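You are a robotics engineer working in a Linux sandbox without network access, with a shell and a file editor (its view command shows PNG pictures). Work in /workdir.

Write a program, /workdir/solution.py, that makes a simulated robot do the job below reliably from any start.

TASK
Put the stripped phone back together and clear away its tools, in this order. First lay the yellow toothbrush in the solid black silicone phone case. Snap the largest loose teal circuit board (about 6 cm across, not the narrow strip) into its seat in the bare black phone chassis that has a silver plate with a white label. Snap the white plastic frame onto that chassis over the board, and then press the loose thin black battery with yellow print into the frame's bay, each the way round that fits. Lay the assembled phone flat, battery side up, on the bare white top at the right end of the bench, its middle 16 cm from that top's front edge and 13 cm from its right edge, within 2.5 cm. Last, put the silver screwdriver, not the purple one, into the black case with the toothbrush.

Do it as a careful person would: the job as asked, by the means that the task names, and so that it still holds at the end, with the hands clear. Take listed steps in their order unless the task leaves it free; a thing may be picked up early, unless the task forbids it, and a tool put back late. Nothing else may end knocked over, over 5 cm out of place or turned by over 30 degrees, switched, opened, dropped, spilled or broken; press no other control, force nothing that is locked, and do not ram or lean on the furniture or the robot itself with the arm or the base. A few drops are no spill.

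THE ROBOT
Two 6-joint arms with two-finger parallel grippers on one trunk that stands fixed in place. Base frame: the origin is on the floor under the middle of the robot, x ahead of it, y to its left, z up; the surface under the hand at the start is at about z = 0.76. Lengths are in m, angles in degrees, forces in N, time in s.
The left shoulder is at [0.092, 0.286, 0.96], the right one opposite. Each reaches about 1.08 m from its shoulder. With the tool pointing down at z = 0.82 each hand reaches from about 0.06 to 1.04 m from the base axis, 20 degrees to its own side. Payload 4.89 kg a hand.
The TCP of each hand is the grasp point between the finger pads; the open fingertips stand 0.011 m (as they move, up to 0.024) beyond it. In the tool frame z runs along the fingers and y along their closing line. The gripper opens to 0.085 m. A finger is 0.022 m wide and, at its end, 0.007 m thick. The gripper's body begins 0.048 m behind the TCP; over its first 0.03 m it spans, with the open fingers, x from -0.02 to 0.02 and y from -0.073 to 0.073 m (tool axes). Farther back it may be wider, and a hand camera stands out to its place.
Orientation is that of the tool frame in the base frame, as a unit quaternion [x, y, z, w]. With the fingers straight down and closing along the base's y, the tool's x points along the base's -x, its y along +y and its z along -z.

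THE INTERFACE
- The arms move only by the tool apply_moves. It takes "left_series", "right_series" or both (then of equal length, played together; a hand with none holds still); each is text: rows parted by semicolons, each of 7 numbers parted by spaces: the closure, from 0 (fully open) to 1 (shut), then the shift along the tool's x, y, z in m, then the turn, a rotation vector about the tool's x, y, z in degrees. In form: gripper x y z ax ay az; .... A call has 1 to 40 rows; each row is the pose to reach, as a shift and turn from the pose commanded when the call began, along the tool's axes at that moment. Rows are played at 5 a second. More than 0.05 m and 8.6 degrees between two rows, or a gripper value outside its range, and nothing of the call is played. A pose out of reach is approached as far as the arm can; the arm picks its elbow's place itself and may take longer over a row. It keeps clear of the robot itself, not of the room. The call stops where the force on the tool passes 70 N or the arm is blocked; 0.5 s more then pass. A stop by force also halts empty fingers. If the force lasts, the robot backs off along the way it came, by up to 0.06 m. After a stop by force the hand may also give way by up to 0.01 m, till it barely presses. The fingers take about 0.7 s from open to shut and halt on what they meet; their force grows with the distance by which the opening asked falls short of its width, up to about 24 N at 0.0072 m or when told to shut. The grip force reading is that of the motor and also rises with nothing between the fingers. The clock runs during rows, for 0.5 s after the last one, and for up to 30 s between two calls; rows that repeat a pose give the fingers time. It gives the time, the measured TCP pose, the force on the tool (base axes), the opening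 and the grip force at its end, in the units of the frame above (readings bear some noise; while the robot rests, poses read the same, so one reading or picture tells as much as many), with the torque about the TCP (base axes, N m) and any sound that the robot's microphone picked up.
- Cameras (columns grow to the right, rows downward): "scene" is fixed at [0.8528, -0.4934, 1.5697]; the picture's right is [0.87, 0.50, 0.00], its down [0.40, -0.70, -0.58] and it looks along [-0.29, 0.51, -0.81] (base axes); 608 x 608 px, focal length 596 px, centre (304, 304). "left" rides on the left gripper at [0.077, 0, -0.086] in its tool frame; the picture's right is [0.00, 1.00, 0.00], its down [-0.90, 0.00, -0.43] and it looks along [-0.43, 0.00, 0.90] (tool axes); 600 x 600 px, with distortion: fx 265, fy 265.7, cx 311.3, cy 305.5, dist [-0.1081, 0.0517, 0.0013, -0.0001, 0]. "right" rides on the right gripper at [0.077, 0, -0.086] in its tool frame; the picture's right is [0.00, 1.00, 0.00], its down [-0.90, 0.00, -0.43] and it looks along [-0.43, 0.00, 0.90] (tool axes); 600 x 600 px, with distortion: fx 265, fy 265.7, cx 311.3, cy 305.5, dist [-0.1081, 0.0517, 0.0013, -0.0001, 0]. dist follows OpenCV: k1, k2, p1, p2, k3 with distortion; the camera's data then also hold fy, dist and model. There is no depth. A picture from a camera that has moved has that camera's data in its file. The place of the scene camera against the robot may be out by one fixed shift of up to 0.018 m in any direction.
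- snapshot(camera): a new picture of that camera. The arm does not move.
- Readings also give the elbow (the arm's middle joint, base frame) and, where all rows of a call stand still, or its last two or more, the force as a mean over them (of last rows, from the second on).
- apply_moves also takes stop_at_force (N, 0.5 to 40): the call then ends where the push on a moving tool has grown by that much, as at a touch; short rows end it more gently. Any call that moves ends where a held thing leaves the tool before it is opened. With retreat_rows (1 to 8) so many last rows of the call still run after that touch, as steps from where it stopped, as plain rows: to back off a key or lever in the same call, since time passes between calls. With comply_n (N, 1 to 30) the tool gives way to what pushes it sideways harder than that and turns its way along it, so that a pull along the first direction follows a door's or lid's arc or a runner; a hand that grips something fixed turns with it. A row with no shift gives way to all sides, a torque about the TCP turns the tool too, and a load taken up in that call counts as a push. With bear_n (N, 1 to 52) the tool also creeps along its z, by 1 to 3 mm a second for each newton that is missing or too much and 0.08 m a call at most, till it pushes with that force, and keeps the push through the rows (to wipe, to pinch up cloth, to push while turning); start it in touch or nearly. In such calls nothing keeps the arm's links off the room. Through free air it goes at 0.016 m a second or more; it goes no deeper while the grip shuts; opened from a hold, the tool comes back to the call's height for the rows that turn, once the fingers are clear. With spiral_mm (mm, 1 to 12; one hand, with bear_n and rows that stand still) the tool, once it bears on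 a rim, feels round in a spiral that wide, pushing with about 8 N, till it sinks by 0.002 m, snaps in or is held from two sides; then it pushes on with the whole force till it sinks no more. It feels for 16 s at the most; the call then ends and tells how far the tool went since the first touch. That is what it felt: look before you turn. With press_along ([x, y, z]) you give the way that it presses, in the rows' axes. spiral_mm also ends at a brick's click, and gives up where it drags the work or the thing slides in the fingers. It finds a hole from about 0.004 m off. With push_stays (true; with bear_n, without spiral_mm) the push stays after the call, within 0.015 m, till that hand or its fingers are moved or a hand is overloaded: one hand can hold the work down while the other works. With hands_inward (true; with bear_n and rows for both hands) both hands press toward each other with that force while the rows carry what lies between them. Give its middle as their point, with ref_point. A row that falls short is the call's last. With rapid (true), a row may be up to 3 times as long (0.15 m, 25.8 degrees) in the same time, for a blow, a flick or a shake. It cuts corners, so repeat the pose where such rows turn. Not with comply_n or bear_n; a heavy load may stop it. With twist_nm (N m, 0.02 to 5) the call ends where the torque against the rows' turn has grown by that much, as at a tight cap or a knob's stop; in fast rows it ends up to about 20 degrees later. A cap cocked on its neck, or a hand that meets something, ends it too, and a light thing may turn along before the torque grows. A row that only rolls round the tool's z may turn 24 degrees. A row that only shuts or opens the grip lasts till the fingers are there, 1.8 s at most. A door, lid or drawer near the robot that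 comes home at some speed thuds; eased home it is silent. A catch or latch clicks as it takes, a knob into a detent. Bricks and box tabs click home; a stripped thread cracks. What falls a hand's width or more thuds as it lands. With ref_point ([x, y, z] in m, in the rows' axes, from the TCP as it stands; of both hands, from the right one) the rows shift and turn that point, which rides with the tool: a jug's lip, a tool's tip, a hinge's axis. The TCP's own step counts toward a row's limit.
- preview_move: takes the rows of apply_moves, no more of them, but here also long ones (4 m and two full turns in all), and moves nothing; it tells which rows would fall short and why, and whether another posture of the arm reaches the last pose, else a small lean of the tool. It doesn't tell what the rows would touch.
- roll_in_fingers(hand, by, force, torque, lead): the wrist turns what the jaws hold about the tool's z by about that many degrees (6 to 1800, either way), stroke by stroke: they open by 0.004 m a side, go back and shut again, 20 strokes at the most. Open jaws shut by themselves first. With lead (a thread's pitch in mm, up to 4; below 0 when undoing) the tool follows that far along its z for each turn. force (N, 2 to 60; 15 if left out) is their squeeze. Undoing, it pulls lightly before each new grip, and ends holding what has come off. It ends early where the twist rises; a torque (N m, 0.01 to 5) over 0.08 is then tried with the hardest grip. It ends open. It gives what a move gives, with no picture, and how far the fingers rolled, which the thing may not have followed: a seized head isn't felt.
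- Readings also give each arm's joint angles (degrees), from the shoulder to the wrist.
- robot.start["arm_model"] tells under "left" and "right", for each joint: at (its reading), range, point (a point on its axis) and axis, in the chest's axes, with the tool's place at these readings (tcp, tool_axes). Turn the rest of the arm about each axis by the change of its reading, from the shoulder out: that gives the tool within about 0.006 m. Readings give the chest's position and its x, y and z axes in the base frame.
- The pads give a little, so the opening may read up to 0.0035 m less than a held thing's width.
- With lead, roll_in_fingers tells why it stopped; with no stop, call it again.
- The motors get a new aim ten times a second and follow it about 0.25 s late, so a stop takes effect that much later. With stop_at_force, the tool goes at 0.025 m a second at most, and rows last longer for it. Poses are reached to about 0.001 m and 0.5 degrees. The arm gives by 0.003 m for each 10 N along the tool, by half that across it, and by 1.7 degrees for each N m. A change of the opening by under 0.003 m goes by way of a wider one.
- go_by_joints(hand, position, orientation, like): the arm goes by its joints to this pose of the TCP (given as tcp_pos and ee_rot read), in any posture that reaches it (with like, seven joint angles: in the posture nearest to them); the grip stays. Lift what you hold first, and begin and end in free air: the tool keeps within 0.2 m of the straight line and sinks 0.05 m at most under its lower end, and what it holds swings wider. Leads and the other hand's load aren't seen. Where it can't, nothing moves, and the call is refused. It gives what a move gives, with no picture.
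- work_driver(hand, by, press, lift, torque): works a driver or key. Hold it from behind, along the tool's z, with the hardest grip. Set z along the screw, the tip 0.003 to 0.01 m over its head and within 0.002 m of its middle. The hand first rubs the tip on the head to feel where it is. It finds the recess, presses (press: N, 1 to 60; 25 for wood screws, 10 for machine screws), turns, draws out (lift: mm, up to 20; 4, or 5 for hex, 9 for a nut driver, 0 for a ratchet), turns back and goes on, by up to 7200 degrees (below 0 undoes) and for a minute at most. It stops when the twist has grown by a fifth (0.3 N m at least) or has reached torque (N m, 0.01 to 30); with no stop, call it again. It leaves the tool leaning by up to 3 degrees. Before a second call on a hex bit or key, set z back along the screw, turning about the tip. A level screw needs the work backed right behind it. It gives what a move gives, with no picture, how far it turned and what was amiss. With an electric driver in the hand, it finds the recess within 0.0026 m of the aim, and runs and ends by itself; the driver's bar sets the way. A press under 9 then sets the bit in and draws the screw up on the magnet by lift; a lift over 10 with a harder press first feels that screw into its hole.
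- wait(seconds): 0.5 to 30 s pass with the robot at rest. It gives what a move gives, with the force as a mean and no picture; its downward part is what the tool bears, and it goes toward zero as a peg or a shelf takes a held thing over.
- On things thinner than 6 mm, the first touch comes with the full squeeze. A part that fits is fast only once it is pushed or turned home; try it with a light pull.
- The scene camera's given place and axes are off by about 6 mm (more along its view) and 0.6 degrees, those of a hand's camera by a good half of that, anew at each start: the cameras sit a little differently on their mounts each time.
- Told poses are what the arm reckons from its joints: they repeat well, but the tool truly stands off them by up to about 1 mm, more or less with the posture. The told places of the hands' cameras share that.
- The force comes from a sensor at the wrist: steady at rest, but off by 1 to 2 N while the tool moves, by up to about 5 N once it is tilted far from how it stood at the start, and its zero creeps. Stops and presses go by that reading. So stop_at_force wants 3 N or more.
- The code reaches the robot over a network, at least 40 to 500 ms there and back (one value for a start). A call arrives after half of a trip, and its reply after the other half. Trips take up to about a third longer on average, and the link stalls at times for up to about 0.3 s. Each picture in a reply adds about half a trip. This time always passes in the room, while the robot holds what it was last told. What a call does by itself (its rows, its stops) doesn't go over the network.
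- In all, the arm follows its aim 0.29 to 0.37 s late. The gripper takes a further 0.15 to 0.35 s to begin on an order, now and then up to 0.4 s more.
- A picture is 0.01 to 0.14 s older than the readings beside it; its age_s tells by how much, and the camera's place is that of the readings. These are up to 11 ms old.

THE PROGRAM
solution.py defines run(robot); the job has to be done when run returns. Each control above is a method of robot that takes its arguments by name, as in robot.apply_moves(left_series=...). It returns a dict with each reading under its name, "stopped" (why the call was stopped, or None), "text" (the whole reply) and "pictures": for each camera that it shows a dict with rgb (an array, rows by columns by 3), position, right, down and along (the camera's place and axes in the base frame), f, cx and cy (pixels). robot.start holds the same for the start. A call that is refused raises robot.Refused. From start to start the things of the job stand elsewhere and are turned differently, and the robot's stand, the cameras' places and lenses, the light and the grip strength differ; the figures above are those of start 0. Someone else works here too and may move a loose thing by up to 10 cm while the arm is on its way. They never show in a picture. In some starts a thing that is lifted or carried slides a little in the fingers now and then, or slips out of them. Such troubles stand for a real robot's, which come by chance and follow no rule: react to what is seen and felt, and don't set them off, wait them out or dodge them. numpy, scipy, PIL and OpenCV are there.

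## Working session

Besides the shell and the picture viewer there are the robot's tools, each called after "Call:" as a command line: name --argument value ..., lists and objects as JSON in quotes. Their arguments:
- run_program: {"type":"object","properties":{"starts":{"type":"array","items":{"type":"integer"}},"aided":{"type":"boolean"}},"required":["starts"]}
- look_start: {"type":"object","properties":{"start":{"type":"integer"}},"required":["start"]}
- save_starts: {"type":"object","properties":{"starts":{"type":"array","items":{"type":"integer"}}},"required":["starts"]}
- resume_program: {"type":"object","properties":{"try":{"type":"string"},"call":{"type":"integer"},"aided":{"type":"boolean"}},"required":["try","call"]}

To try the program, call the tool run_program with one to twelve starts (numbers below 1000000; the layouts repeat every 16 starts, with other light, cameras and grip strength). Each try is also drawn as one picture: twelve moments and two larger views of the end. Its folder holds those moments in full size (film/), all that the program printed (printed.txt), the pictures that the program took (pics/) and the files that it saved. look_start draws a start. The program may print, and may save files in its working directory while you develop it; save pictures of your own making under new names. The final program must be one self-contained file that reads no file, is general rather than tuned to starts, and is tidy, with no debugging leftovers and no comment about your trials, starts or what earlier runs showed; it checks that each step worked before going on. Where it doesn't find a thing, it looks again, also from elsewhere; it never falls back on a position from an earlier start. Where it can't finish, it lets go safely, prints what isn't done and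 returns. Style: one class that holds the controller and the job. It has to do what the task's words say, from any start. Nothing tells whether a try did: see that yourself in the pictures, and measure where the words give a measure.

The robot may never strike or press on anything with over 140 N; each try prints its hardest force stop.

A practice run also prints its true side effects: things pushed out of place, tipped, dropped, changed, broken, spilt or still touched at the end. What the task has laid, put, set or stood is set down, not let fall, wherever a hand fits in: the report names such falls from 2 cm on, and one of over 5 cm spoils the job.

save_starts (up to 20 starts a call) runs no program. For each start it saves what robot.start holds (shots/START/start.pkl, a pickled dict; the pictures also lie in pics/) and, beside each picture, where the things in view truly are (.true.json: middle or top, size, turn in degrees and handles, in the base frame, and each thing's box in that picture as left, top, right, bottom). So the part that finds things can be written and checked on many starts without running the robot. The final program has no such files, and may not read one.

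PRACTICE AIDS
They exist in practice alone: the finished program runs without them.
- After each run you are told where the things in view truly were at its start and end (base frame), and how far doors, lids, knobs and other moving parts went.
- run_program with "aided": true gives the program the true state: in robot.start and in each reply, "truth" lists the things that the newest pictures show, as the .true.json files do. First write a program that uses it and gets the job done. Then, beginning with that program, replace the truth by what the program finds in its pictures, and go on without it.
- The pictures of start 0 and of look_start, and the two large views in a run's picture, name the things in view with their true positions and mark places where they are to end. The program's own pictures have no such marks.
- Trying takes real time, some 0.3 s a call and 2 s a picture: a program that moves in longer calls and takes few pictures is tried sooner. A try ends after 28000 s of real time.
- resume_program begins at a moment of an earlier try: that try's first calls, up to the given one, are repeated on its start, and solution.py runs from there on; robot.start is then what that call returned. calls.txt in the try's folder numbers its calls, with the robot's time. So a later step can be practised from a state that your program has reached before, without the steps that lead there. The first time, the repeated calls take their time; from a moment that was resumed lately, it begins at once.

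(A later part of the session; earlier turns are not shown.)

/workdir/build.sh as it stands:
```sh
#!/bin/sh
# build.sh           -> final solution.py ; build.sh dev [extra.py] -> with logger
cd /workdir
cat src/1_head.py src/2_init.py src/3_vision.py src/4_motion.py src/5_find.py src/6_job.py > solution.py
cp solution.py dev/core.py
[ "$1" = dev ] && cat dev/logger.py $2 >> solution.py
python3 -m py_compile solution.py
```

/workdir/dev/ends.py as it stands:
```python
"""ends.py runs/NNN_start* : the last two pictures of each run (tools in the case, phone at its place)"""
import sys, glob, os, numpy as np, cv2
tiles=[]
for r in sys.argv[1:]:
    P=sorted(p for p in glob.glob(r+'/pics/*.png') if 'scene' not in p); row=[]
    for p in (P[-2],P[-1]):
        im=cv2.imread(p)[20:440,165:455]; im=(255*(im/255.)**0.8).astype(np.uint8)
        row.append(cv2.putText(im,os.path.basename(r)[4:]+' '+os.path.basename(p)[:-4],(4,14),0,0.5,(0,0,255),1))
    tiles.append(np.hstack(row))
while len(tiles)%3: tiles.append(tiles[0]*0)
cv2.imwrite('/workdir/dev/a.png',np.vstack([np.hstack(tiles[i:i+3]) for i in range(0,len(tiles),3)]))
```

View /workdir/dev/a.png

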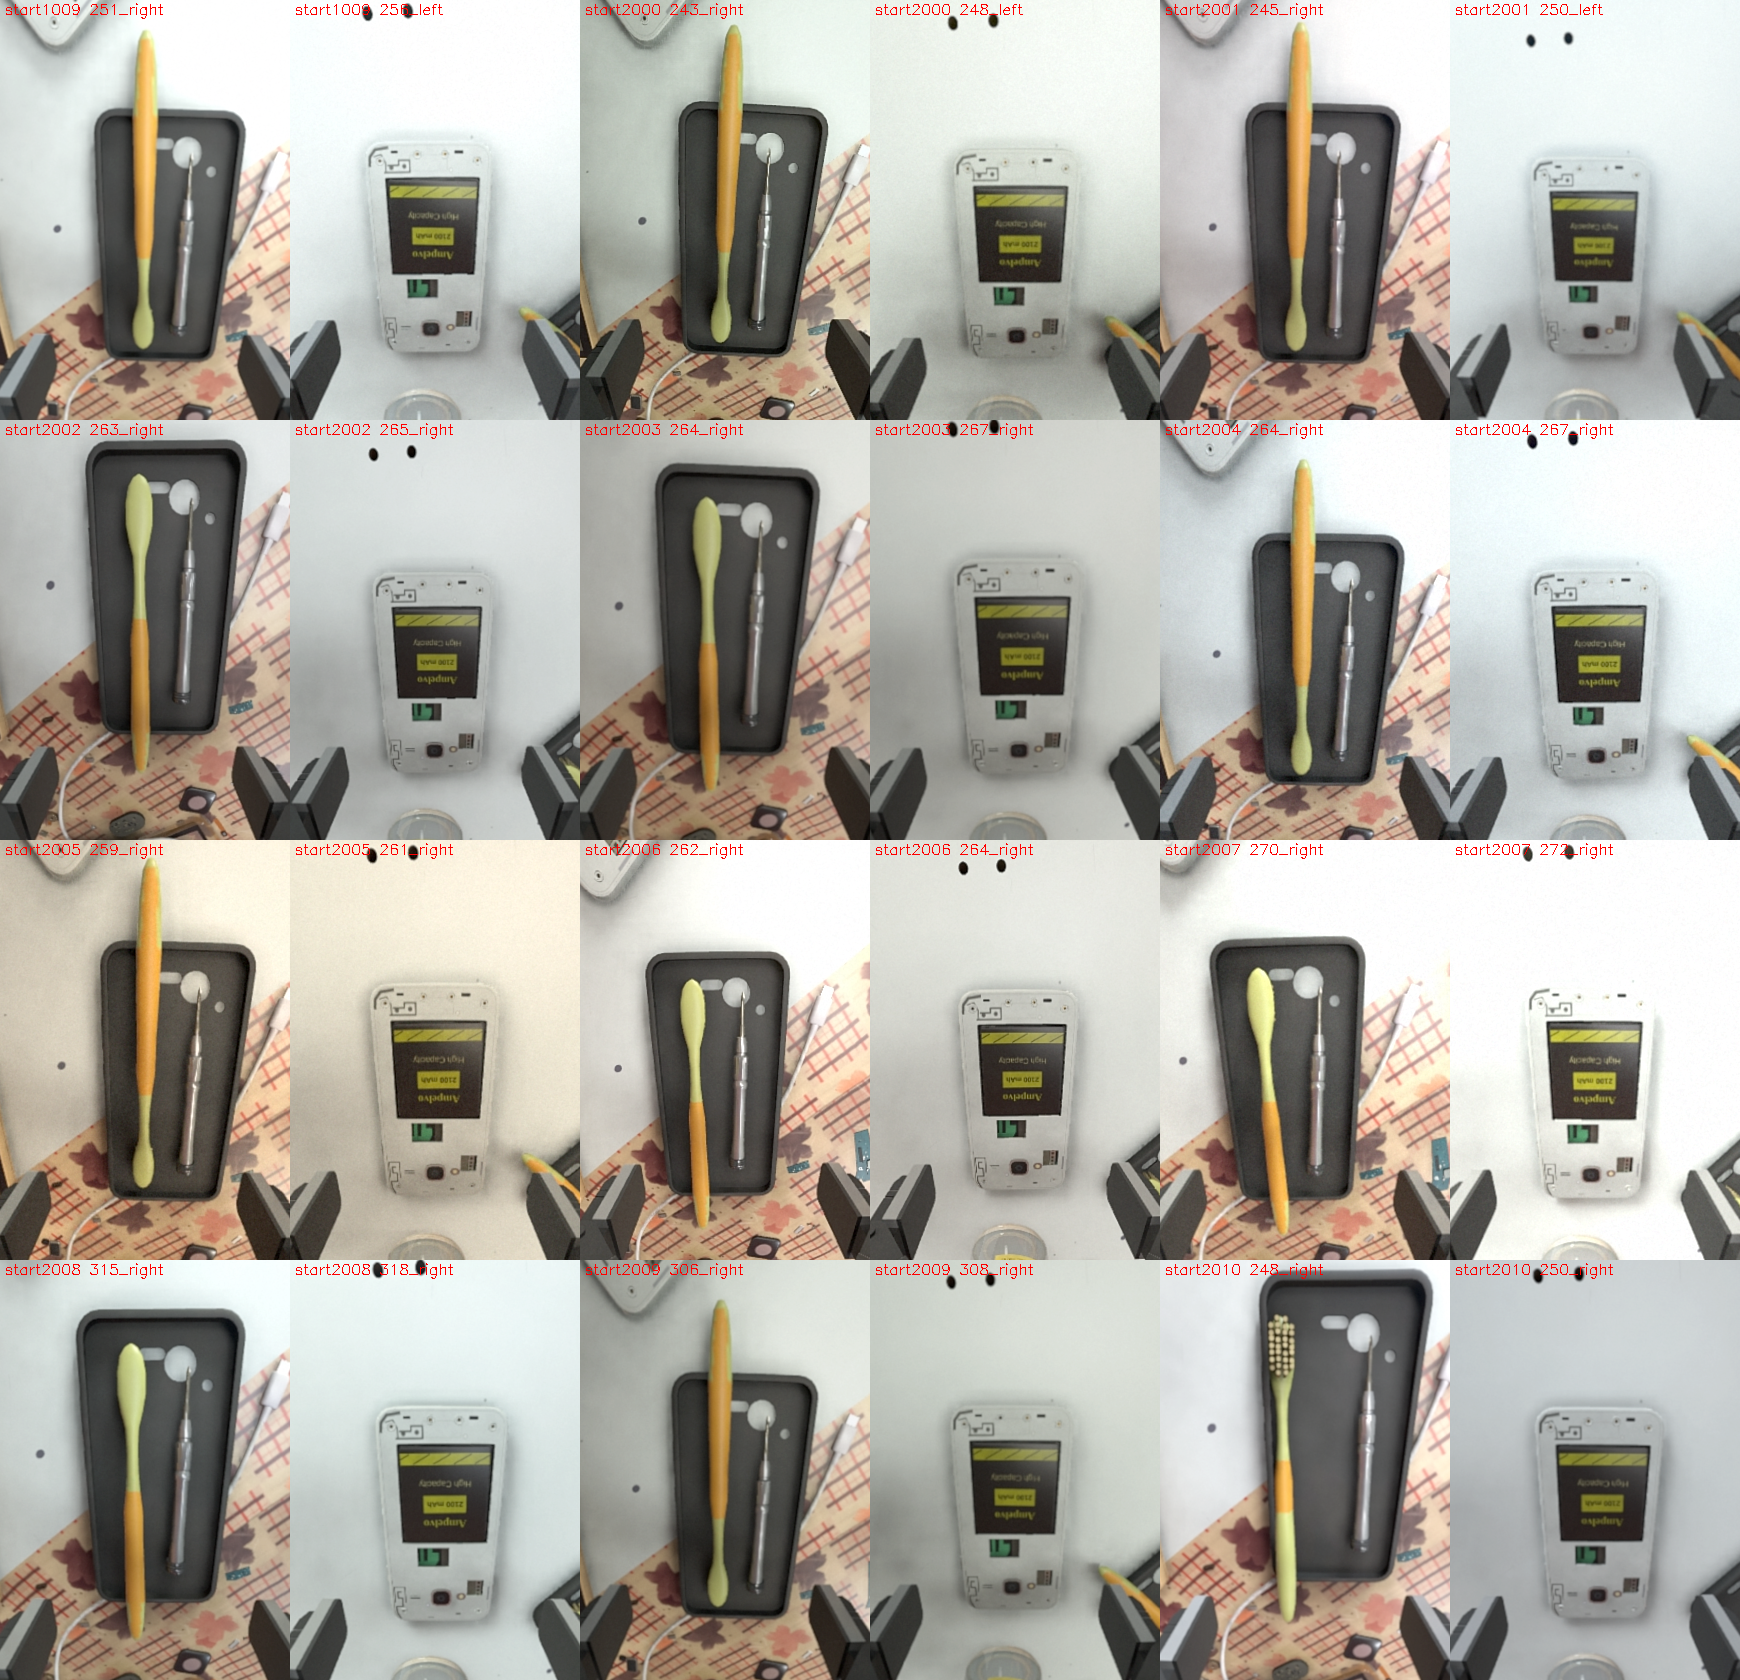

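Call:
run_program --starts '[2011,2012,2013,2014,2015,31017,42424,53535,64646,75757,86868,97979]'

```text
start 2011: the program ran to its end; ended at 425 s after 214 calls; force stops 0; side effects: none; picture: runs/025_start2011/film.png
truly, at the start (base frame, m): toothbrush middle [0.486, -0.015, 0.768], turned -168.0 degrees; black silicone case top [0.757, -0.086, 0.764], turned 140.0 degrees; phone chassis middle [0.763, 0.11, 0.763], turned -91.0 degrees; white side top top [0.66, -0.235, 0.76], turned -90.0 degrees; silver screwdriver middle [0.697, -0.044, 0.765], turned -63.0 degrees; spray button middle [0.809, -0.247, 0.963], slid to -0.0 (shut 0.0, open 0.005); white spray head middle [0.809, -0.247, 0.857], turned -90.0 degrees; large phone battery middle [0.682, 0.421, 0.783], turned -94.0 degrees; opened smartphone middle [0.693, 0.418, 0.782], turned -94.0 degrees; clear spray bottle middle [0.809, -0.247, 0.85], turned -90.0 degrees; white tablet middle [0.69, 0.425, 0.773], turned -95.0 degrees; white phone frame middle [0.6, 0.24, 0.764], turned -90.0 degrees; black tablet middle [0.703, 0.415, 0.764], turned -93.0 degrees; phone battery middle [0.79, 0.24, 0.762], turned -90.0 degrees; main circuit board middle [0.641, 0.081, 0.761], turned -91.0 degrees; phone star key middle [0.846, -0.176, 0.772], slid to -0.0 (shut 0.0, open 0.001)
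truly, at the end (base frame, m): toothbrush middle [0.794, -0.087, 0.773], turned -129.0 degrees; black silicone case top [0.755, -0.084, 0.764], turned 141.0 degrees; phone chassis middle [0.667, -0.238, 0.763], turned -90.0 degrees; white side top top [0.66, -0.235, 0.76], turned -90.0 degrees; silver screwdriver middle [0.743, -0.08, 0.769], turned -46.0 degrees; purple screwdriver middle [0.445, 0.776, 0.765], turned -86.0 degrees; phone battery middle [0.645, -0.236, 0.766], turned -90.0 degrees; white phone frame middle [0.667, -0.238, 0.765], turned -90.0 degrees
truly, parts that move: spray button slides from 0 (shut) to 5 (open) mm: -0 at the start, -0 to -0 on the way, -0 at the end; phone star key slides from 0 (shut) to 1 (open) mm: -0 at the start, -0 to -0 on the way, -0 at the end; phone zero key slides from 0 (shut) to 1 (open) mm: -0 at the start, -0 to -0 on the way, -0 at the end; silver screwdriver swivel cap turns from 0 (shut) to 360 (open) degrees: -0 at the start, -1.3 to 5.1 on the way, -1.3 at the end; phone seven key slides from 0 (shut) to 1 (open) mm: -0 at the start, -0 to -0 on the way, -0 at the end; phone four key slides from 0 (shut) to 1 (open) mm: -0 at the start, -0 to -0 on the way, -0 at the end; phone one key slides from 0 (shut) to 1 (open) mm: -0 at the start, -0 to -0 on the way, -0 at the end; side power key slides from 0 (shut) to 0 (open) mm: -0 at the start, -0 to -0 on the way, -0 at the end
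Done: find the bench
Done: lay the toothbrush in the case
Done: snap the board into the chassis
Done: snap the frame onto the chassis
Done: press the battery into its bay
Done: lay the phone on the white top
Done: put the screwdriver in the case
Done: see that all has stayed in place

start 2012: the program ran to its end; ended at 450 s after 209 calls; force stops 0; side effects: none; picture: runs/025_start2012/film.png
truly, at the start (base frame, m): toothbrush middle [0.671, -0.046, 0.768], turned -102.0 degrees; black silicone case top [0.857, -0.086, 0.764], turned 140.0 degrees; phone chassis middle [0.767, 0.151, 0.763], turned -91.0 degrees; white side top top [0.76, -0.235, 0.76], turned -90.0 degrees; silver screwdriver middle [0.797, -0.044, 0.765], turned -63.0 degrees; white phone frame middle [0.7, 0.24, 0.764], turned -90.0 degrees; large phone battery middle [0.782, 0.421, 0.783], turned -94.0 degrees; opened smartphone middle [0.793, 0.418, 0.782], turned -94.0 degrees; white tablet middle [0.79, 0.425, 0.773], turned -95.0 degrees; black tablet middle [0.803, 0.415, 0.764], turned -93.0 degrees; main circuit board middle [0.741, 0.081, 0.761], turned -91.0 degrees; phone battery middle [0.89, 0.24, 0.762], turned -90.0 degrees; spray button middle [0.909, -0.247, 0.963], slid to -0.0 (shut 0.0, open 0.005); small charging plug middle [0.777, -0.084, 0.763], turned 123.0 degrees; white spray head middle [0.909, -0.247, 0.857], turned -90.0 degrees; steel screw tray middle [0.675, 0.67, 0.766], turned -86.0 degrees
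truly, at the end (base frame, m): toothbrush middle [0.88, -0.076, 0.776], turned -129.0 degrees; black silicone case top [0.856, -0.086, 0.764], turned 141.0 degrees; phone chassis middle [0.768, -0.237, 0.763], turned -91.0 degrees; white side top top [0.76, -0.235, 0.76], turned -90.0 degrees; silver screwdriver middle [0.841, -0.082, 0.769], turned -46.0 degrees; steel screw tray middle [0.675, 0.67, 0.766], turned -86.0 degrees; large phone battery middle [0.782, 0.421, 0.783], turned -94.0 degrees; white tablet middle [0.79, 0.425, 0.773], turned -95.0 degrees; opened smartphone middle [0.793, 0.418, 0.782], turned -94.0 degrees; purple screwdriver middle [0.545, 0.776, 0.765], turned -86.0 degrees; black tablet middle [0.803, 0.415, 0.764], turned -93.0 degrees; purple screwdriver swivel cap middle [0.597, 0.783, 0.767], turned to 0.1 degrees (shut 0.0, open 360.0)
truly, parts that move: spray button slides from 0 (shut) to 5 (open) mm: -0 at the start, -0 to -0 on the way, -0 at the end; purple screwdriver swivel cap turns from 0 (shut) to 360 (open) degrees: 0.1 at the start, 0.1 to 0.1 on the way, 0.1 at the end; silver screwdriver swivel cap turns from 0 (shut) to 360 (open) degrees: -0 at the start, -2.1 to -0 on the way, -0.8 at the end; phone star key slides from 0 (shut) to 1 (open) mm: -0 at the start, -0 to -0 on the way, -0 at the end; phone seven key slides from 0 (shut) to 1 (open) mm: -0 at the start, -0 to -0 on the way, -0 at the end; phone four key slides from 0 (shut) to 1 (open) mm: -0 at the start, -0 to -0 on the way, -0 at the end; phone one key slides from 0 (shut) to 1 (open) mm: -0 at the start, -0 to -0 on the way, -0 at the end; side power key slides from 0 (shut) to 0 (open) mm: -0 at the start, -0 to -0 on the way, -0 at the end
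Done: find the bench
Done: lay the toothbrush in the case
Done: snap the board into the chassis
Done: snap the frame onto the chassis
Done: press the battery into its bay
Done: lay the phone on the white top
Done: put the screwdriver in the case
Done: see that all has stayed in place

start 2013: the program ran to its end; ended at 672 s after 315 calls; force stops 0; side effects: none; picture: runs/025_start2013/film.png
truly, at the start (base frame, m): toothbrush middle [0.579, 0.107, 0.768], turned 89.0 degrees; black silicone case top [0.757, -0.036, 0.764], turned 140.0 degrees; phone chassis middle [0.756, 0.205, 0.763], turned -91.0 degrees; white side top top [0.66, -0.185, 0.76], turned -90.0 degrees; silver screwdriver middle [0.697, 0.006, 0.765], turned -63.0 degrees; spray button middle [0.809, -0.197, 0.963], slid to -0.0 (shut 0.0, open 0.005); white spray head middle [0.809, -0.197, 0.857], turned -90.0 degrees; clear spray bottle middle [0.809, -0.197, 0.85], turned -90.0 degrees; white phone frame middle [0.6, 0.29, 0.764], turned -90.0 degrees; large phone battery middle [0.682, 0.471, 0.783], turned -94.0 degrees; main circuit board middle [0.641, 0.131, 0.761], turned -91.0 degrees; opened smartphone middle [0.693, 0.468, 0.782], turned -94.0 degrees; small charging plug middle [0.677, -0.034, 0.763], turned 123.0 degrees; white tablet middle [0.69, 0.475, 0.773], turned -95.0 degrees; phone battery middle [0.79, 0.29, 0.762], turned -90.0 degrees; black tablet middle [0.703, 0.465, 0.764], turned -93.0 degrees
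truly, at the end (base frame, m): toothbrush middle [0.755, -0.064, 0.775], turned 48.0 degrees; black silicone case top [0.76, -0.037, 0.764], turned 138.0 degrees; phone chassis middle [0.669, -0.19, 0.763], turned -90.0 degrees; white side top top [0.66, -0.185, 0.76], turned -90.0 degrees; silver screwdriver middle [0.746, -0.034, 0.768], turned -50.0 degrees; large phone battery middle [0.682, 0.471, 0.783], turned -94.0 degrees; opened smartphone middle [0.693, 0.468, 0.782], turned -94.0 degrees; white tablet middle [0.69, 0.475, 0.773], turned -95.0 degrees; black tablet middle [0.703, 0.465, 0.764], turned -93.0 degrees
truly, parts that move: spray button slides from 0 (shut) to 5 (open) mm: -0 at the start, -0 to -0 on the way, -0 at the end; phone star key slides from 0 (shut) to 1 (open) mm: -0 at the start, -0 to -0 on the way, -0 at the end; silver screwdriver swivel cap turns from 0 (shut) to 360 (open) degrees: -0 at the start, -0.1 to 3.7 on the way, 0.1 at the end; home key flex turns from 0 (shut) to 80 (open) degrees: 0 at the start, 0 to 0 on the way, 0 at the end; home key flex turns from 0 (shut) to 80 (open) degrees: 0 at the start, 0 to 0 on the way, 0 at the end; phone seven key slides from 0 (shut) to 1 (open) mm: -0 at the start, -0 to -0 on the way, -0 at the end; side power key slides from 0 (shut) to 0 (open) mm: -0 at the start, -0 to -0 on the way, -0 at the end; phone zero key slides from 0 (shut) to 1 (open) mm: -0 at the start, -0 to -0 on the way, -0 at the end
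Done: find the bench
Done: lay the toothbrush in the case
Done: snap the board into the chassis
Done: snap the frame onto the chassis
The battery was put back.
The battery was put back.
The battery was put back.
The battery was put back.
The battery was lost.
Done: press the battery into its bay
Done: lay the phone on the white top
Done: put the screwdriver in the case
Done: see that all has stayed in place

start 2014: the program ran to its end; ended at 484 s after 238 calls; force stops 0; side effects: none; picture: runs/025_start2014/film.png
truly, at the start (base frame, m): toothbrush middle [0.548, 0.02, 0.768], turned -81.0 degrees; black silicone case top [0.807, -0.086, 0.764], turned 140.0 degrees; phone chassis middle [0.813, 0.11, 0.763], turned -91.0 degrees; white side top top [0.71, -0.235, 0.76], turned -90.0 degrees; silver screwdriver middle [0.747, -0.044, 0.765], turned -63.0 degrees; large phone battery middle [0.732, 0.421, 0.783], turned -94.0 degrees; opened smartphone middle [0.743, 0.418, 0.782], turned -94.0 degrees; white tablet middle [0.74, 0.425, 0.773], turned -95.0 degrees; black tablet middle [0.753, 0.415, 0.764], turned -93.0 degrees; white phone frame middle [0.65, 0.24, 0.764], turned -90.0 degrees; phone battery middle [0.84, 0.24, 0.762], turned -90.0 degrees; spray button middle [0.859, -0.247, 0.963], slid to -0.0 (shut 0.0, open 0.005); white spray head middle [0.859, -0.247, 0.857], turned -90.0 degrees; sensor flex strip middle [0.925, 0.223, 0.762], turned -66.0 degrees; main circuit board middle [0.691, 0.081, 0.761], turned -91.0 degrees; sensor flex strip middle [0.933, 0.208, 0.762], turned to 0.0 degrees (shut 0.0, open 80.0)
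truly, at the end (base frame, m): toothbrush middle [0.803, -0.112, 0.775], turned 49.0 degrees; black silicone case top [0.808, -0.086, 0.764], turned 140.0 degrees; phone chassis middle [0.718, -0.24, 0.763], turned -90.0 degrees; white side top top [0.71, -0.235, 0.76], turned -90.0 degrees; silver screwdriver middle [0.795, -0.081, 0.768], turned -48.0 degrees; large phone battery middle [0.732, 0.421, 0.783], turned -94.0 degrees; steel screw tray middle [0.625, 0.67, 0.766], turned -86.0 degrees; white tablet middle [0.74, 0.425, 0.773], turned -95.0 degrees; opened smartphone middle [0.743, 0.418, 0.782], turned -94.0 degrees; black tablet middle [0.753, 0.415, 0.764], turned -93.0 degrees; purple screwdriver middle [0.495, 0.776, 0.765], turned -86.0 degrees; purple screwdriver swivel cap middle [0.547, 0.783, 0.767], turned to 0.1 degrees (shut 0.0, open 360.0)
truly, parts that move: spray button slides from 0 (shut) to 5 (open) mm: -0 at the start, -0 to -0 on the way, -0 at the end; sensor flex strip turns from 0 (shut) to 80 (open) degrees: 0 at the start, 0 to 0 on the way, 0 at the end; silver screwdriver swivel cap turns from 0 (shut) to 360 (open) degrees: -0 at the start, -5.7 to -0 on the way, -0 at the end; phone star key slides from 0 (shut) to 1 (open) mm: -0 at the start, -0 to -0 on the way, -0 at the end; phone seven key slides from 0 (shut) to 1 (open) mm: -0 at the start, -0 to -0 on the way, -0 at the end; phone four key slides from 0 (shut) to 1 (open) mm: -0 at the start, -0 to -0 on the way, -0 at the end; phone one key slides from 0 (shut) to 1 (open) mm: -0 at the start, -0 to -0 on the way, -0 at the end; side power key slides from 0 (shut) to 0 (open) mm: -0 at the start, -0 to -0 on the way, -0 at the end
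Done: find the bench
Done: lay the toothbrush in the case
Done: snap the board into the chassis
Done: snap the frame onto the chassis
Done: press the battery into its bay
Done: lay the phone on the white top
Done: put the screwdriver in the case
Done: see that all has stayed in place

start 2015: the program ran to its end; ended at 461 s after 234 calls; force stops 0; side effects: none; picture: runs/025_start2015/film.png
truly, at the start (base frame, m): toothbrush middle [0.54, 0.108, 0.768], turned 14.0 degrees; black silicone case top [0.807, -0.136, 0.764], turned 140.0 degrees; phone chassis middle [0.813, 0.06, 0.763], turned -91.0 degrees; white side top top [0.71, -0.285, 0.76], turned -90.0 degrees; silver screwdriver middle [0.747, -0.094, 0.765], turned -63.0 degrees; spray button middle [0.859, -0.297, 0.963], slid to -0.0 (shut 0.0, open 0.005); white spray head middle [0.859, -0.297, 0.857], turned -90.0 degrees; white phone frame middle [0.65, 0.19, 0.764], turned -90.0 degrees; small charging plug middle [0.727, -0.134, 0.763], turned 123.0 degrees; clear spray bottle middle [0.859, -0.297, 0.85], turned -90.0 degrees; large phone battery middle [0.732, 0.371, 0.783], turned -94.0 degrees; main circuit board middle [0.691, 0.031, 0.761], turned -91.0 degrees; opened smartphone middle [0.743, 0.368, 0.782], turned -94.0 degrees; white tablet middle [0.74, 0.375, 0.773], turned -95.0 degrees; black silicone case middle [0.806, -0.136, 0.768], turned 140.0 degrees; black tablet middle [0.753, 0.365, 0.764], turned -93.0 degrees
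truly, at the end (base frame, m): toothbrush middle [0.804, -0.163, 0.775], turned 50.0 degrees; black silicone case top [0.808, -0.136, 0.764], turned 140.0 degrees; phone chassis middle [0.717, -0.29, 0.763], turned -89.0 degrees; white side top top [0.71, -0.285, 0.76], turned -90.0 degrees; silver screwdriver middle [0.795, -0.132, 0.769], turned -49.0 degrees; steel screw tray middle [0.625, 0.62, 0.766], turned -86.0 degrees; large phone battery middle [0.732, 0.371, 0.783], turned -94.0 degrees; purple screwdriver middle [0.495, 0.726, 0.765], turned -86.0 degrees; white tablet middle [0.74, 0.375, 0.773], turned -95.0 degrees; opened smartphone middle [0.743, 0.368, 0.782], turned -94.0 degrees; purple screwdriver swivel cap middle [0.547, 0.733, 0.767], turned to 0.1 degrees (shut 0.0, open 360.0); black tablet middle [0.753, 0.365, 0.764], turned -93.0 degrees; phone battery middle [0.696, -0.288, 0.766], turned -90.0 degrees; white phone frame middle [0.717, -0.29, 0.765], turned -90.0 degrees
truly, parts that move: spray button slides from 0 (shut) to 5 (open) mm: -0 at the start, -0 to -0 on the way, -0 at the end; purple screwdriver swivel cap turns from 0 (shut) to 360 (open) degrees: 0.1 at the start, 0.1 to 0.1 on the way, 0.1 at the end; silver screwdriver swivel cap turns from 0 (shut) to 360 (open) degrees: -0 at the start, -1.6 to -0 on the way, 0 at the end; phone star key slides from 0 (shut) to 1 (open) mm: -0 at the start, -0 to -0 on the way, -0 at the end; phone seven key slides from 0 (shut) to 1 (open) mm: -0 at the start, -0 to -0 on the way, -0 at the end; phone four key slides from 0 (shut) to 1 (open) mm: -0 at the start, -0 to -0 on the way, -0 at the end; phone one key slides from 0 (shut) to 1 (open) mm: -0 at the start, -0 to -0 on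 the way, -0 at the end; side power key slides from 0 (shut) to 0 (open) mm: -0 at the start, -0 to -0 on the way, -0 at the end
Done: find the bench
Done: lay the toothbrush in the case
Done: snap the board into the chassis
Done: snap the frame onto the chassis
Done: press the battery into its bay
Done: lay the phone on the white top
Done: put the screwdriver in the case
Done: see that all has stayed in place

start 31017: the program ran to its end; ended at 482 s after 218 calls; force stops 0; side effects: none; picture: runs/025_start31017/film.png
truly, at the start (base frame, m): toothbrush middle [0.584, -0.005, 0.768], turned 9.0 degrees; black silicone case top [0.857, -0.086, 0.764], turned 140.0 degrees; phone chassis middle [0.624, 0.134, 0.763], turned -91.0 degrees; white side top top [0.76, -0.235, 0.76], turned -90.0 degrees; silver screwdriver middle [0.797, -0.044, 0.765], turned -63.0 degrees; spray button middle [0.909, -0.247, 0.963], slid to -0.0 (shut 0.0, open 0.005); white spray head middle [0.909, -0.247, 0.857], turned -90.0 degrees; clear spray bottle middle [0.909, -0.247, 0.85], turned -90.0 degrees; white phone frame middle [0.7, 0.24, 0.764], turned -90.0 degrees; small charging plug middle [0.777, -0.084, 0.763], turned 123.0 degrees; large phone battery middle [0.782, 0.421, 0.783], turned -94.0 degrees; opened smartphone middle [0.793, 0.418, 0.782], turned -94.0 degrees; white tablet middle [0.79, 0.425, 0.773], turned -95.0 degrees; black tablet middle [0.803, 0.415, 0.764], turned -93.0 degrees; black silicone case middle [0.857, -0.086, 0.768], turned 140.0 degrees; silver screwdriver swivel cap middle [0.847, -0.013, 0.766], turned to -0.0 degrees (shut 0.0, open 360.0)
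truly, at the end (base frame, m): toothbrush middle [0.854, -0.112, 0.775], turned 51.0 degrees; black silicone case top [0.858, -0.086, 0.764], turned 140.0 degrees; phone chassis middle [0.767, -0.239, 0.763], turned -90.0 degrees; white side top top [0.76, -0.235, 0.76], turned -90.0 degrees; silver screwdriver middle [0.845, -0.082, 0.769], turned -46.0 degrees; steel screw tray middle [0.675, 0.67, 0.766], turned -86.0 degrees; large phone battery middle [0.782, 0.421, 0.783], turned -94.0 degrees; white tablet middle [0.79, 0.425, 0.773], turned -95.0 degrees; opened smartphone middle [0.793, 0.418, 0.782], turned -94.0 degrees; purple screwdriver middle [0.545, 0.776, 0.765], turned -86.0 degrees; black tablet middle [0.803, 0.415, 0.764], turned -93.0 degrees; purple screwdriver swivel cap middle [0.597, 0.783, 0.767], turned to 0.1 degrees (shut 0.0, open 360.0)
truly, parts that move: spray button slides from 0 (shut) to 5 (open) mm: -0 at the start, -0 to -0 on the way, -0 at the end; silver screwdriver swivel cap turns from 0 (shut) to 360 (open) degrees: -0 at the start, -4.9 to 4.8 on the way, -4.9 at the end; phone star key slides from 0 (shut) to 1 (open) mm: -0 at the start, -0 to -0 on the way, -0 at the end; phone seven key slides from 0 (shut) to 1 (open) mm: -0 at the start, -0 to -0 on the way, -0 at the end; phone four key slides from 0 (shut) to 1 (open) mm: -0 at the start, -0 to -0 on the way, -0 at the end; side power key slides from 0 (shut) to 0 (open) mm: -0 at the start, -0 to -0 on the way, -0 at the end; phone call key slides from 0 (shut) to 1 (open) mm: -0 at the start, -0 to -0 on the way, -0 at the end; phone one key slides from 0 (shut) to 1 (open) mm: -0 at the start, -0 to -0 on the way, -0 at the end
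Done: find the bench
Done: lay the toothbrush in the case
Done: snap the board into the chassis
Done: snap the frame onto the chassis
Done: press the battery into its bay
Done: lay the phone on the white top
Done: put the screwdriver in the case
Done: see that all has stayed in place

start 42424: the program ran to its end; ended at 450 s after 229 calls; force stops 0; side effects: none; picture: runs/025_start42424/film.png
truly, at the start (base frame, m): toothbrush middle [0.593, 0.029, 0.768], turned -133.0 degrees; black silicone case top [0.857, -0.086, 0.764], turned 140.0 degrees; phone chassis middle [0.863, 0.11, 0.763], turned -91.0 degrees; white side top top [0.76, -0.235, 0.76], turned -90.0 degrees; silver screwdriver middle [0.797, -0.044, 0.765], turned -63.0 degrees; white phone frame middle [0.7, 0.24, 0.764], turned -90.0 degrees; spray button middle [0.909, -0.247, 0.963], slid to -0.0 (shut 0.0, open 0.005); white spray head middle [0.909, -0.247, 0.857], turned -90.0 degrees; large phone battery middle [0.782, 0.421, 0.783], turned -94.0 degrees; opened smartphone middle [0.793, 0.418, 0.782], turned -94.0 degrees; white tablet middle [0.79, 0.425, 0.773], turned -95.0 degrees; black tablet middle [0.803, 0.415, 0.764], turned -93.0 degrees; main circuit board middle [0.741, 0.081, 0.761], turned -91.0 degrees; clear spray bottle middle [0.909, -0.247, 0.85], turned -90.0 degrees; phone battery middle [0.89, 0.24, 0.762], turned -90.0 degrees; small charging plug middle [0.777, -0.084, 0.763], turned 123.0 degrees
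truly, at the end (base frame, m): toothbrush middle [0.883, -0.078, 0.776], turned -129.0 degrees; black silicone case top [0.858, -0.085, 0.764], turned 139.0 degrees; phone chassis middle [0.768, -0.239, 0.763], turned -90.0 degrees; white side top top [0.76, -0.235, 0.76], turned -90.0 degrees; silver screwdriver middle [0.843, -0.082, 0.769], turned -48.0 degrees; large phone battery middle [0.782, 0.421, 0.783], turned -94.0 degrees; white tablet middle [0.79, 0.425, 0.773], turned -95.0 degrees; opened smartphone middle [0.793, 0.418, 0.782], turned -94.0 degrees; black tablet middle [0.803, 0.415, 0.764], turned -93.0 degrees
truly, parts that move: spray button slides from 0 (shut) to 5 (open) mm: -0 at the start, -0 to -0 on the way, -0 at the end; silver screwdriver swivel cap turns from 0 (shut) to 360 (open) degrees: -0 at the start, -1.1 to 4.8 on the way, -0.4 at the end; home key flex turns from 0 (shut) to 80 (open) degrees: 0 at the start, 0 to 0 on the way, 0 at the end; phone star key slides from 0 (shut) to 1 (open) mm: -0 at the start, -0 to -0 on the way, -0 at the end; phone seven key slides from 0 (shut) to 1 (open) mm: -0 at the start, -0 to -0 on the way, -0 at the end; phone four key slides from 0 (shut) to 1 (open) mm: -0 at the start, -0 to -0 on the way, -0 at the end; home key flex turns from 0 (shut) to 80 (open) degrees: 0 at the start, 0 to 0 on the way, 0 at the end; side power key slides from 0 (shut) to 0 (open) mm: -0 at the start, -0 to -0 on the way, -0 at the end
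Done: find the bench
Done: lay the toothbrush in the case
Done: snap the board into the chassis
Done: snap the frame onto the chassis
Done: press the battery into its bay
Done: lay the phone on the white top
Done: put the screwdriver in the case
Done: see that all has stayed in place

start 53535: the program ran to its end; ended at 451 s after 215 calls; force stops 0; side effects: none; picture: runs/025_start53535/film.png
truly, at the start (base frame, m): toothbrush middle [0.54, 0.108, 0.768], turned 14.0 degrees; black silicone case top [0.807, -0.136, 0.764], turned 140.0 degrees; phone chassis middle [0.813, 0.06, 0.763], turned -91.0 degrees; white side top top [0.71, -0.285, 0.76], turned -90.0 degrees; silver screwdriver middle [0.747, -0.094, 0.765], turned -63.0 degrees; white phone frame middle [0.65, 0.19, 0.764], turned -90.0 degrees; spray button middle [0.859, -0.297, 0.963], slid to -0.0 (shut 0.0, open 0.005); white spray head middle [0.859, -0.297, 0.857], turned -90.0 degrees; main circuit board middle [0.691, 0.031, 0.761], turned -91.0 degrees; large phone battery middle [0.732, 0.371, 0.783], turned -94.0 degrees; opened smartphone middle [0.743, 0.368, 0.782], turned -94.0 degrees; small charging plug middle [0.727, -0.134, 0.763], turned 123.0 degrees; white tablet middle [0.74, 0.375, 0.773], turned -95.0 degrees; black tablet middle [0.753, 0.365, 0.764], turned -93.0 degrees; clear spray bottle middle [0.859, -0.297, 0.85], turned -90.0 degrees; phone battery middle [0.84, 0.19, 0.762], turned -90.0 degrees
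truly, at the end (base frame, m): toothbrush middle [0.804, -0.161, 0.775], turned 50.0 degrees; black silicone case top [0.809, -0.136, 0.764], turned 139.0 degrees; phone chassis middle [0.718, -0.288, 0.763], turned -90.0 degrees; white side top top [0.71, -0.285, 0.76], turned -90.0 degrees; silver screwdriver middle [0.794, -0.133, 0.769], turned -44.0 degrees; steel screw tray middle [0.625, 0.62, 0.766], turned -86.0 degrees; large phone battery middle [0.732, 0.371, 0.783], turned -94.0 degrees; purple screwdriver middle [0.495, 0.726, 0.765], turned -86.0 degrees; white tablet middle [0.74, 0.375, 0.773], turned -95.0 degrees; opened smartphone middle [0.743, 0.368, 0.782], turned -94.0 degrees; purple screwdriver swivel cap middle [0.547, 0.733, 0.767], turned to 0.1 degrees (shut 0.0, open 360.0); black tablet middle [0.753, 0.365, 0.764], turned -93.0 degrees; phone battery middle [0.696, -0.286, 0.766], turned -89.0 degrees; white phone frame middle [0.718, -0.288, 0.765], turned -90.0 degrees
truly, parts that move: spray button slides from 0 (shut) to 5 (open) mm: -0 at the start, -0 to -0 on the way, -0 at the end; purple screwdriver swivel cap turns from 0 (shut) to 360 (open) degrees: 0.1 at the start, 0.1 to 0.1 on the way, 0.1 at the end; silver screwdriver swivel cap turns from 0 (shut) to 360 (open) degrees: -0 at the start, -12.4 to -0 on the way, -12.4 at the end; phone star key slides from 0 (shut) to 1 (open) mm: -0 at the start, -0 to -0 on the way, -0 at the end; phone seven key slides from 0 (shut) to 1 (open) mm: -0 at the start, -0 to -0 on the way, -0 at the end; phone four key slides from 0 (shut) to 1 (open) mm: -0 at the start, -0 to -0 on the way, -0 at the end; phone one key slides from 0 (shut) to 1 (open) mm: -0 at the start, -0 to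 -0 on the way, -0 at the end; side power key slides from 0 (shut) to 0 (open) mm: -0 at the start, -0 to -0 on the way, -0 at the end
Done: find the bench
Done: lay the toothbrush in the case
The board was lost.
Done: snap the board into the chassis
Done: snap the frame onto the chassis
Done: press the battery into its bay
Done: lay the phone on the white top
Done: put the screwdriver in the case
Done: see that all has stayed in place

start 64646: the program ran to its end; ended at 499 s after 244 calls; force stops 0; side effects: none; picture: runs/025_start64646/film.png
truly, at the start (base frame, m): toothbrush middle [0.656, 0.022, 0.768], turned -91.0 degrees; black silicone case top [0.857, -0.036, 0.764], turned 140.0 degrees; phone chassis middle [0.79, 0.203, 0.763], turned -91.0 degrees; white side top top [0.76, -0.185, 0.76], turned -90.0 degrees; silver screwdriver middle [0.797, 0.006, 0.765], turned -63.0 degrees; spray button middle [0.909, -0.197, 0.963], slid to -0.0 (shut 0.0, open 0.005); white spray head middle [0.909, -0.197, 0.857], turned -90.0 degrees; white phone frame middle [0.7, 0.29, 0.764], turned -90.0 degrees; small charging plug middle [0.777, -0.034, 0.763], turned 123.0 degrees; clear spray bottle middle [0.909, -0.197, 0.85], turned -90.0 degrees; black silicone case middle [0.857, -0.036, 0.768], turned 140.0 degrees; main circuit board middle [0.741, 0.131, 0.761], turned -91.0 degrees; large phone battery middle [0.782, 0.471, 0.783], turned -94.0 degrees; silver screwdriver swivel cap middle [0.847, 0.037, 0.766], turned to -0.0 degrees (shut 0.0, open 360.0); opened smartphone middle [0.793, 0.468, 0.782], turned -94.0 degrees; white tablet middle [0.79, 0.475, 0.773], turned -95.0 degrees
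truly, at the end (base frame, m): toothbrush middle [0.883, -0.026, 0.776], turned -130.0 degrees; black silicone case top [0.858, -0.035, 0.763], turned 140.0 degrees; phone chassis middle [0.766, -0.189, 0.763], turned -90.0 degrees; white side top top [0.76, -0.185, 0.76], turned -90.0 degrees; silver screwdriver middle [0.844, -0.03, 0.768], turned -46.0 degrees; large phone battery middle [0.782, 0.471, 0.783], turned -94.0 degrees; white tablet middle [0.79, 0.475, 0.773], turned -95.0 degrees; opened smartphone middle [0.793, 0.468, 0.782], turned -94.0 degrees; steel screw tray middle [0.675, 0.72, 0.766], turned -86.0 degrees; black tablet middle [0.803, 0.465, 0.764], turned -93.0 degrees
truly, parts that move: spray button slides from 0 (shut) to 5 (open) mm: -0 at the start, -0 to -0 on the way, -0 at the end; silver screwdriver swivel cap turns from 0 (shut) to 360 (open) degrees: -0 at the start, -0.6 to 4.8 on the way, -0.6 at the end; phone star key slides from 0 (shut) to 1 (open) mm: -0 at the start, -0 to -0 on the way, -0 at the end; phone seven key slides from 0 (shut) to 1 (open) mm: -0 at the start, -0 to -0 on the way, -0 at the end; phone zero key slides from 0 (shut) to 1 (open) mm: -0 at the start, -0 to -0 on the way, -0 at the end; phone four key slides from 0 (shut) to 1 (open) mm: -0 at the start, -0 to -0 on the way, -0 at the end; phone one key slides from 0 (shut) to 1 (open) mm: -0 at the start, -0 to -0 on the way, -0 at the end; home key flex turns from 0 (shut) to 80 (open) degrees: 0 at the start, 0 to 0 on the way, 0 at the end
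Done: find the bench
Done: lay the toothbrush in the case
Done: snap the board into the chassis
Done: snap the frame onto the chassis
The battery was lost.
Done: press the battery into its bay
Done: lay the phone on the white top
Done: put the screwdriver in the case
Done: see that all has stayed in place

start 75757: the program ran to its end; ended at 579 s after 242 calls; force stops 0; side effects: none; picture: runs/025_start75757/film.png
truly, at the start (base frame, m): toothbrush middle [0.579, 0.107, 0.768], turned 89.0 degrees; black silicone case top [0.757, -0.036, 0.764], turned 140.0 degrees; phone chassis middle [0.756, 0.205, 0.763], turned -91.0 degrees; white side top top [0.66, -0.185, 0.76], turned -90.0 degrees; silver screwdriver middle [0.697, 0.006, 0.765], turned -63.0 degrees; spray button middle [0.809, -0.197, 0.963], slid to -0.0 (shut 0.0, open 0.005); white spray head middle [0.809, -0.197, 0.857], turned -90.0 degrees; clear spray bottle middle [0.809, -0.197, 0.85], turned -90.0 degrees; white phone frame middle [0.6, 0.29, 0.764], turned -90.0 degrees; small charging plug middle [0.677, -0.034, 0.763], turned 123.0 degrees; large phone battery middle [0.682, 0.471, 0.783], turned -94.0 degrees; opened smartphone middle [0.693, 0.468, 0.782], turned -94.0 degrees; black silicone case middle [0.757, -0.036, 0.768], turned 140.0 degrees; white tablet middle [0.69, 0.475, 0.773], turned -95.0 degrees; black tablet middle [0.703, 0.465, 0.764], turned -93.0 degrees; phone star key middle [0.846, -0.126, 0.772], slid to -0.0 (shut 0.0, open 0.001)
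truly, at the end (base frame, m): toothbrush middle [0.753, -0.063, 0.775], turned 50.0 degrees; black silicone case top [0.757, -0.037, 0.763], turned 140.0 degrees; phone chassis middle [0.669, -0.187, 0.763], turned -90.0 degrees; white side top top [0.66, -0.185, 0.76], turned -90.0 degrees; silver screwdriver middle [0.742, -0.033, 0.768], turned -48.0 degrees
truly, parts that move: spray button slides from 0 (shut) to 5 (open) mm: -0 at the start, -0 to -0 on the way, -0 at the end; phone star key slides from 0 (shut) to 1 (open) mm: -0 at the start, -0 to -0 on the way, -0 at the end; phone seven key slides from 0 (shut) to 1 (open) mm: -0 at the start, -0 to -0 on the way, -0 at the end; silver screwdriver swivel cap turns from 0 (shut) to 360 (open) degrees: -0 at the start, -2.3 to -0 on the way, 0 at the end; phone four key slides from 0 (shut) to 1 (open) mm: -0 at the start, -0 to -0 on the way, -0 at the end; phone one key slides from 0 (shut) to 1 (open) mm: -0 at the start, -0 to -0 on the way, -0 at the end; side power key slides from 0 (shut) to 0 (open) mm: -0 at the start, -0 to -0 on the way, -0 at the end; phone zero key slides from 0 (shut) to 1 (open) mm: -0 at the start, -0 to -0 on the way, -0 at the end
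Done: find the bench
Done: lay the toothbrush in the case
The board was lost.
The board was lost.
Done: snap the board into the chassis
Done: snap the frame onto the chassis
The battery was lost.
Done: press the battery into its bay
Done: lay the phone on the white top
Done: put the screwdriver in the case
Done: see that all has stayed in place

start 86868: the program ran to its end; ended at 740 s after 365 calls; force stops 0; side effects: none; picture: runs/025_start86868/film.png
truly, at the start (base frame, m): toothbrush middle [0.556, -0.055, 0.768], turned -17.0 degrees; black silicone case top [0.807, -0.086, 0.764], turned 140.0 degrees; phone chassis middle [0.813, 0.11, 0.763], turned -91.0 degrees; white side top top [0.71, -0.235, 0.76], turned -90.0 degrees; silver screwdriver middle [0.747, -0.044, 0.765], turned -63.0 degrees; white phone frame middle [0.65, 0.24, 0.764], turned -90.0 degrees; large phone battery middle [0.732, 0.421, 0.783], turned -94.0 degrees; opened smartphone middle [0.743, 0.418, 0.782], turned -94.0 degrees; white tablet middle [0.74, 0.425, 0.773], turned -95.0 degrees; black tablet middle [0.753, 0.415, 0.764], turned -93.0 degrees; spray button middle [0.859, -0.247, 0.963], slid to -0.0 (shut 0.0, open 0.005); white spray head middle [0.859, -0.247, 0.857], turned -90.0 degrees; main circuit board middle [0.691, 0.081, 0.761], turned -91.0 degrees; phone battery middle [0.84, 0.24, 0.762], turned -90.0 degrees; small charging plug middle [0.727, -0.084, 0.763], turned 123.0 degrees; clear spray bottle middle [0.859, -0.247, 0.85], turned -90.0 degrees
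truly, at the end (base frame, m): toothbrush middle [0.803, -0.111, 0.775], turned 50.0 degrees; black silicone case top [0.807, -0.086, 0.763], turned 140.0 degrees; phone chassis middle [0.719, -0.238, 0.763], turned -90.0 degrees; white side top top [0.71, -0.235, 0.76], turned -90.0 degrees; silver screwdriver middle [0.794, -0.081, 0.768], turned -47.0 degrees; large phone battery middle [0.732, 0.421, 0.783], turned -94.0 degrees; steel screw tray middle [0.625, 0.67, 0.766], turned -86.0 degrees; white tablet middle [0.74, 0.425, 0.773], turned -95.0 degrees; opened smartphone middle [0.743, 0.418, 0.782], turned -94.0 degrees; black tablet middle [0.753, 0.415, 0.764], turned -93.0 degrees; purple screwdriver middle [0.495, 0.776, 0.765], turned -86.0 degrees; purple screwdriver swivel cap middle [0.547, 0.783, 0.767], turned to 0.1 degrees (shut 0.0, open 360.0)
truly, parts that move: spray button slides from 0 (shut) to 5 (open) mm: -0 at the start, -0 to -0 on the way, -0 at the end; silver screwdriver swivel cap turns from 0 (shut) to 360 (open) degrees: -0 at the start, -3.7 to -0 on the way, 0 at the end; phone star key slides from 0 (shut) to 1 (open) mm: -0 at the start, -0 to -0 on the way, -0 at the end; phone seven key slides from 0 (shut) to 1 (open) mm: -0 at the start, -0 to -0 on the way, -0 at the end; phone four key slides from 0 (shut) to 1 (open) mm: -0 at the start, -0 to -0 on the way, -0 at the end; phone one key slides from 0 (shut) to 1 (open) mm: -0 at the start, -0 to -0 on the way, -0 at the end; side power key slides from 0 (shut) to 0 (open) mm: -0 at the start, -0 to -0 on the way, -0 at the end; phone call key slides from 0 (shut) to 1 (open) mm: -0 at the start, -0 to -0 on the way, -0 at the end
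Done: find the bench
Done: lay the toothbrush in the case
Done: snap the board into the chassis
Done: snap the frame onto the chassis
The battery was put back.
The battery was put back.
The battery was put back.
The battery was lost.
The battery was put back.
Done: press the battery into its bay
The phone was lost.
Done: lay the phone on the white top
Done: put the screwdriver in the case
Done: see that all has stayed in place

start 97979: the program ran to its end; ended at 488 s after 244 calls; force stops 0; side effects: none; picture: runs/025_start97979/film.png
truly, at the start (base frame, m): toothbrush middle [0.486, -0.015, 0.768], turned -168.0 degrees; black silicone case top [0.757, -0.086, 0.764], turned 140.0 degrees; phone chassis middle [0.763, 0.11, 0.763], turned -91.0 degrees; white side top top [0.66, -0.235, 0.76], turned -90.0 degrees; silver screwdriver middle [0.697, -0.044, 0.765], turned -63.0 degrees; spray button middle [0.809, -0.247, 0.963], slid to -0.0 (shut 0.0, open 0.005); white spray head middle [0.809, -0.247, 0.857], turned -90.0 degrees; clear spray bottle middle [0.809, -0.247, 0.85], turned -90.0 degrees; white phone frame middle [0.6, 0.24, 0.764], turned -90.0 degrees; small charging plug middle [0.677, -0.084, 0.763], turned 123.0 degrees; black silicone case middle [0.757, -0.086, 0.768], turned 140.0 degrees; large phone battery middle [0.682, 0.421, 0.783], turned -94.0 degrees; opened smartphone middle [0.693, 0.418, 0.782], turned -94.0 degrees; main circuit board middle [0.641, 0.081, 0.761], turned -91.0 degrees; phone star key middle [0.846, -0.176, 0.772], slid to -0.0 (shut 0.0, open 0.001); white tablet middle [0.69, 0.425, 0.773], turned -95.0 degrees
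truly, at the end (base frame, m): toothbrush middle [0.783, -0.078, 0.776], turned -130.0 degrees; black silicone case top [0.758, -0.086, 0.764], turned 140.0 degrees; phone chassis middle [0.668, -0.241, 0.763], turned -90.0 degrees; white side top top [0.66, -0.235, 0.76], turned -90.0 degrees; silver screwdriver middle [0.744, -0.082, 0.769], turned -48.0 degrees; large phone battery middle [0.682, 0.421, 0.783], turned -94.0 degrees; white tablet middle [0.69, 0.425, 0.773], turned -95.0 degrees; opened smartphone middle [0.693, 0.418, 0.782], turned -94.0 degrees; black tablet middle [0.703, 0.415, 0.764], turned -93.0 degrees; phone battery middle [0.646, -0.239, 0.766], turned -90.0 degrees; white phone frame middle [0.668, -0.241, 0.765], turned -90.0 degrees
truly, parts that move: spray button slides from 0 (shut) to 5 (open) mm: -0 at the start, -0 to -0 on the way, -0 at the end; phone star key slides from 0 (shut) to 1 (open) mm: -0 at the start, -0 to -0 on the way, -0 at the end; phone seven key slides from 0 (shut) to 1 (open) mm: -0 at the start, -0 to -0 on the way, -0 at the end; phone zero key slides from 0 (shut) to 1 (open) mm: -0 at the start, -0 to -0 on the way, -0 at the end; phone four key slides from 0 (shut) to 1 (open) mm: -0 at the start, -0 to -0 on the way, -0 at the end; phone eight key slides from 0 (shut) to 1 (open) mm: -0 at the start, -0 to -0 on the way, -0 at the end; silver screwdriver swivel cap turns from 0 (shut) to 360 (open) degrees: -0 at the start, -0 to 4.3 on the way, 0 at the end; home key flex turns from 0 (shut) to 80 (open) degrees: 0 at the start, 0 to 0 on the way, 0 at the end
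Done: find the bench
Done: lay the toothbrush in the case
The board was lost.
Done: snap the board into the chassis
Done: snap the frame onto the chassis
Done: press the battery into its bay
The phone was lost.
Done: lay the phone on the white top
Done: put the screwdriver in the case
Done: see that all has stayed in place
```

```bash
cd /workdir; python3 dev/ends.py runs/025_start*; python3 -c "
import cv2; im=cv2.imread('dev/a.png'); cv2.imwrite('dev/a.png',cv2.resize(im,None,fx=0.7,fy=0.7,interpolation=cv2.INTER_AREA))"; ./build.sh dev
```

```text
(no output)
```

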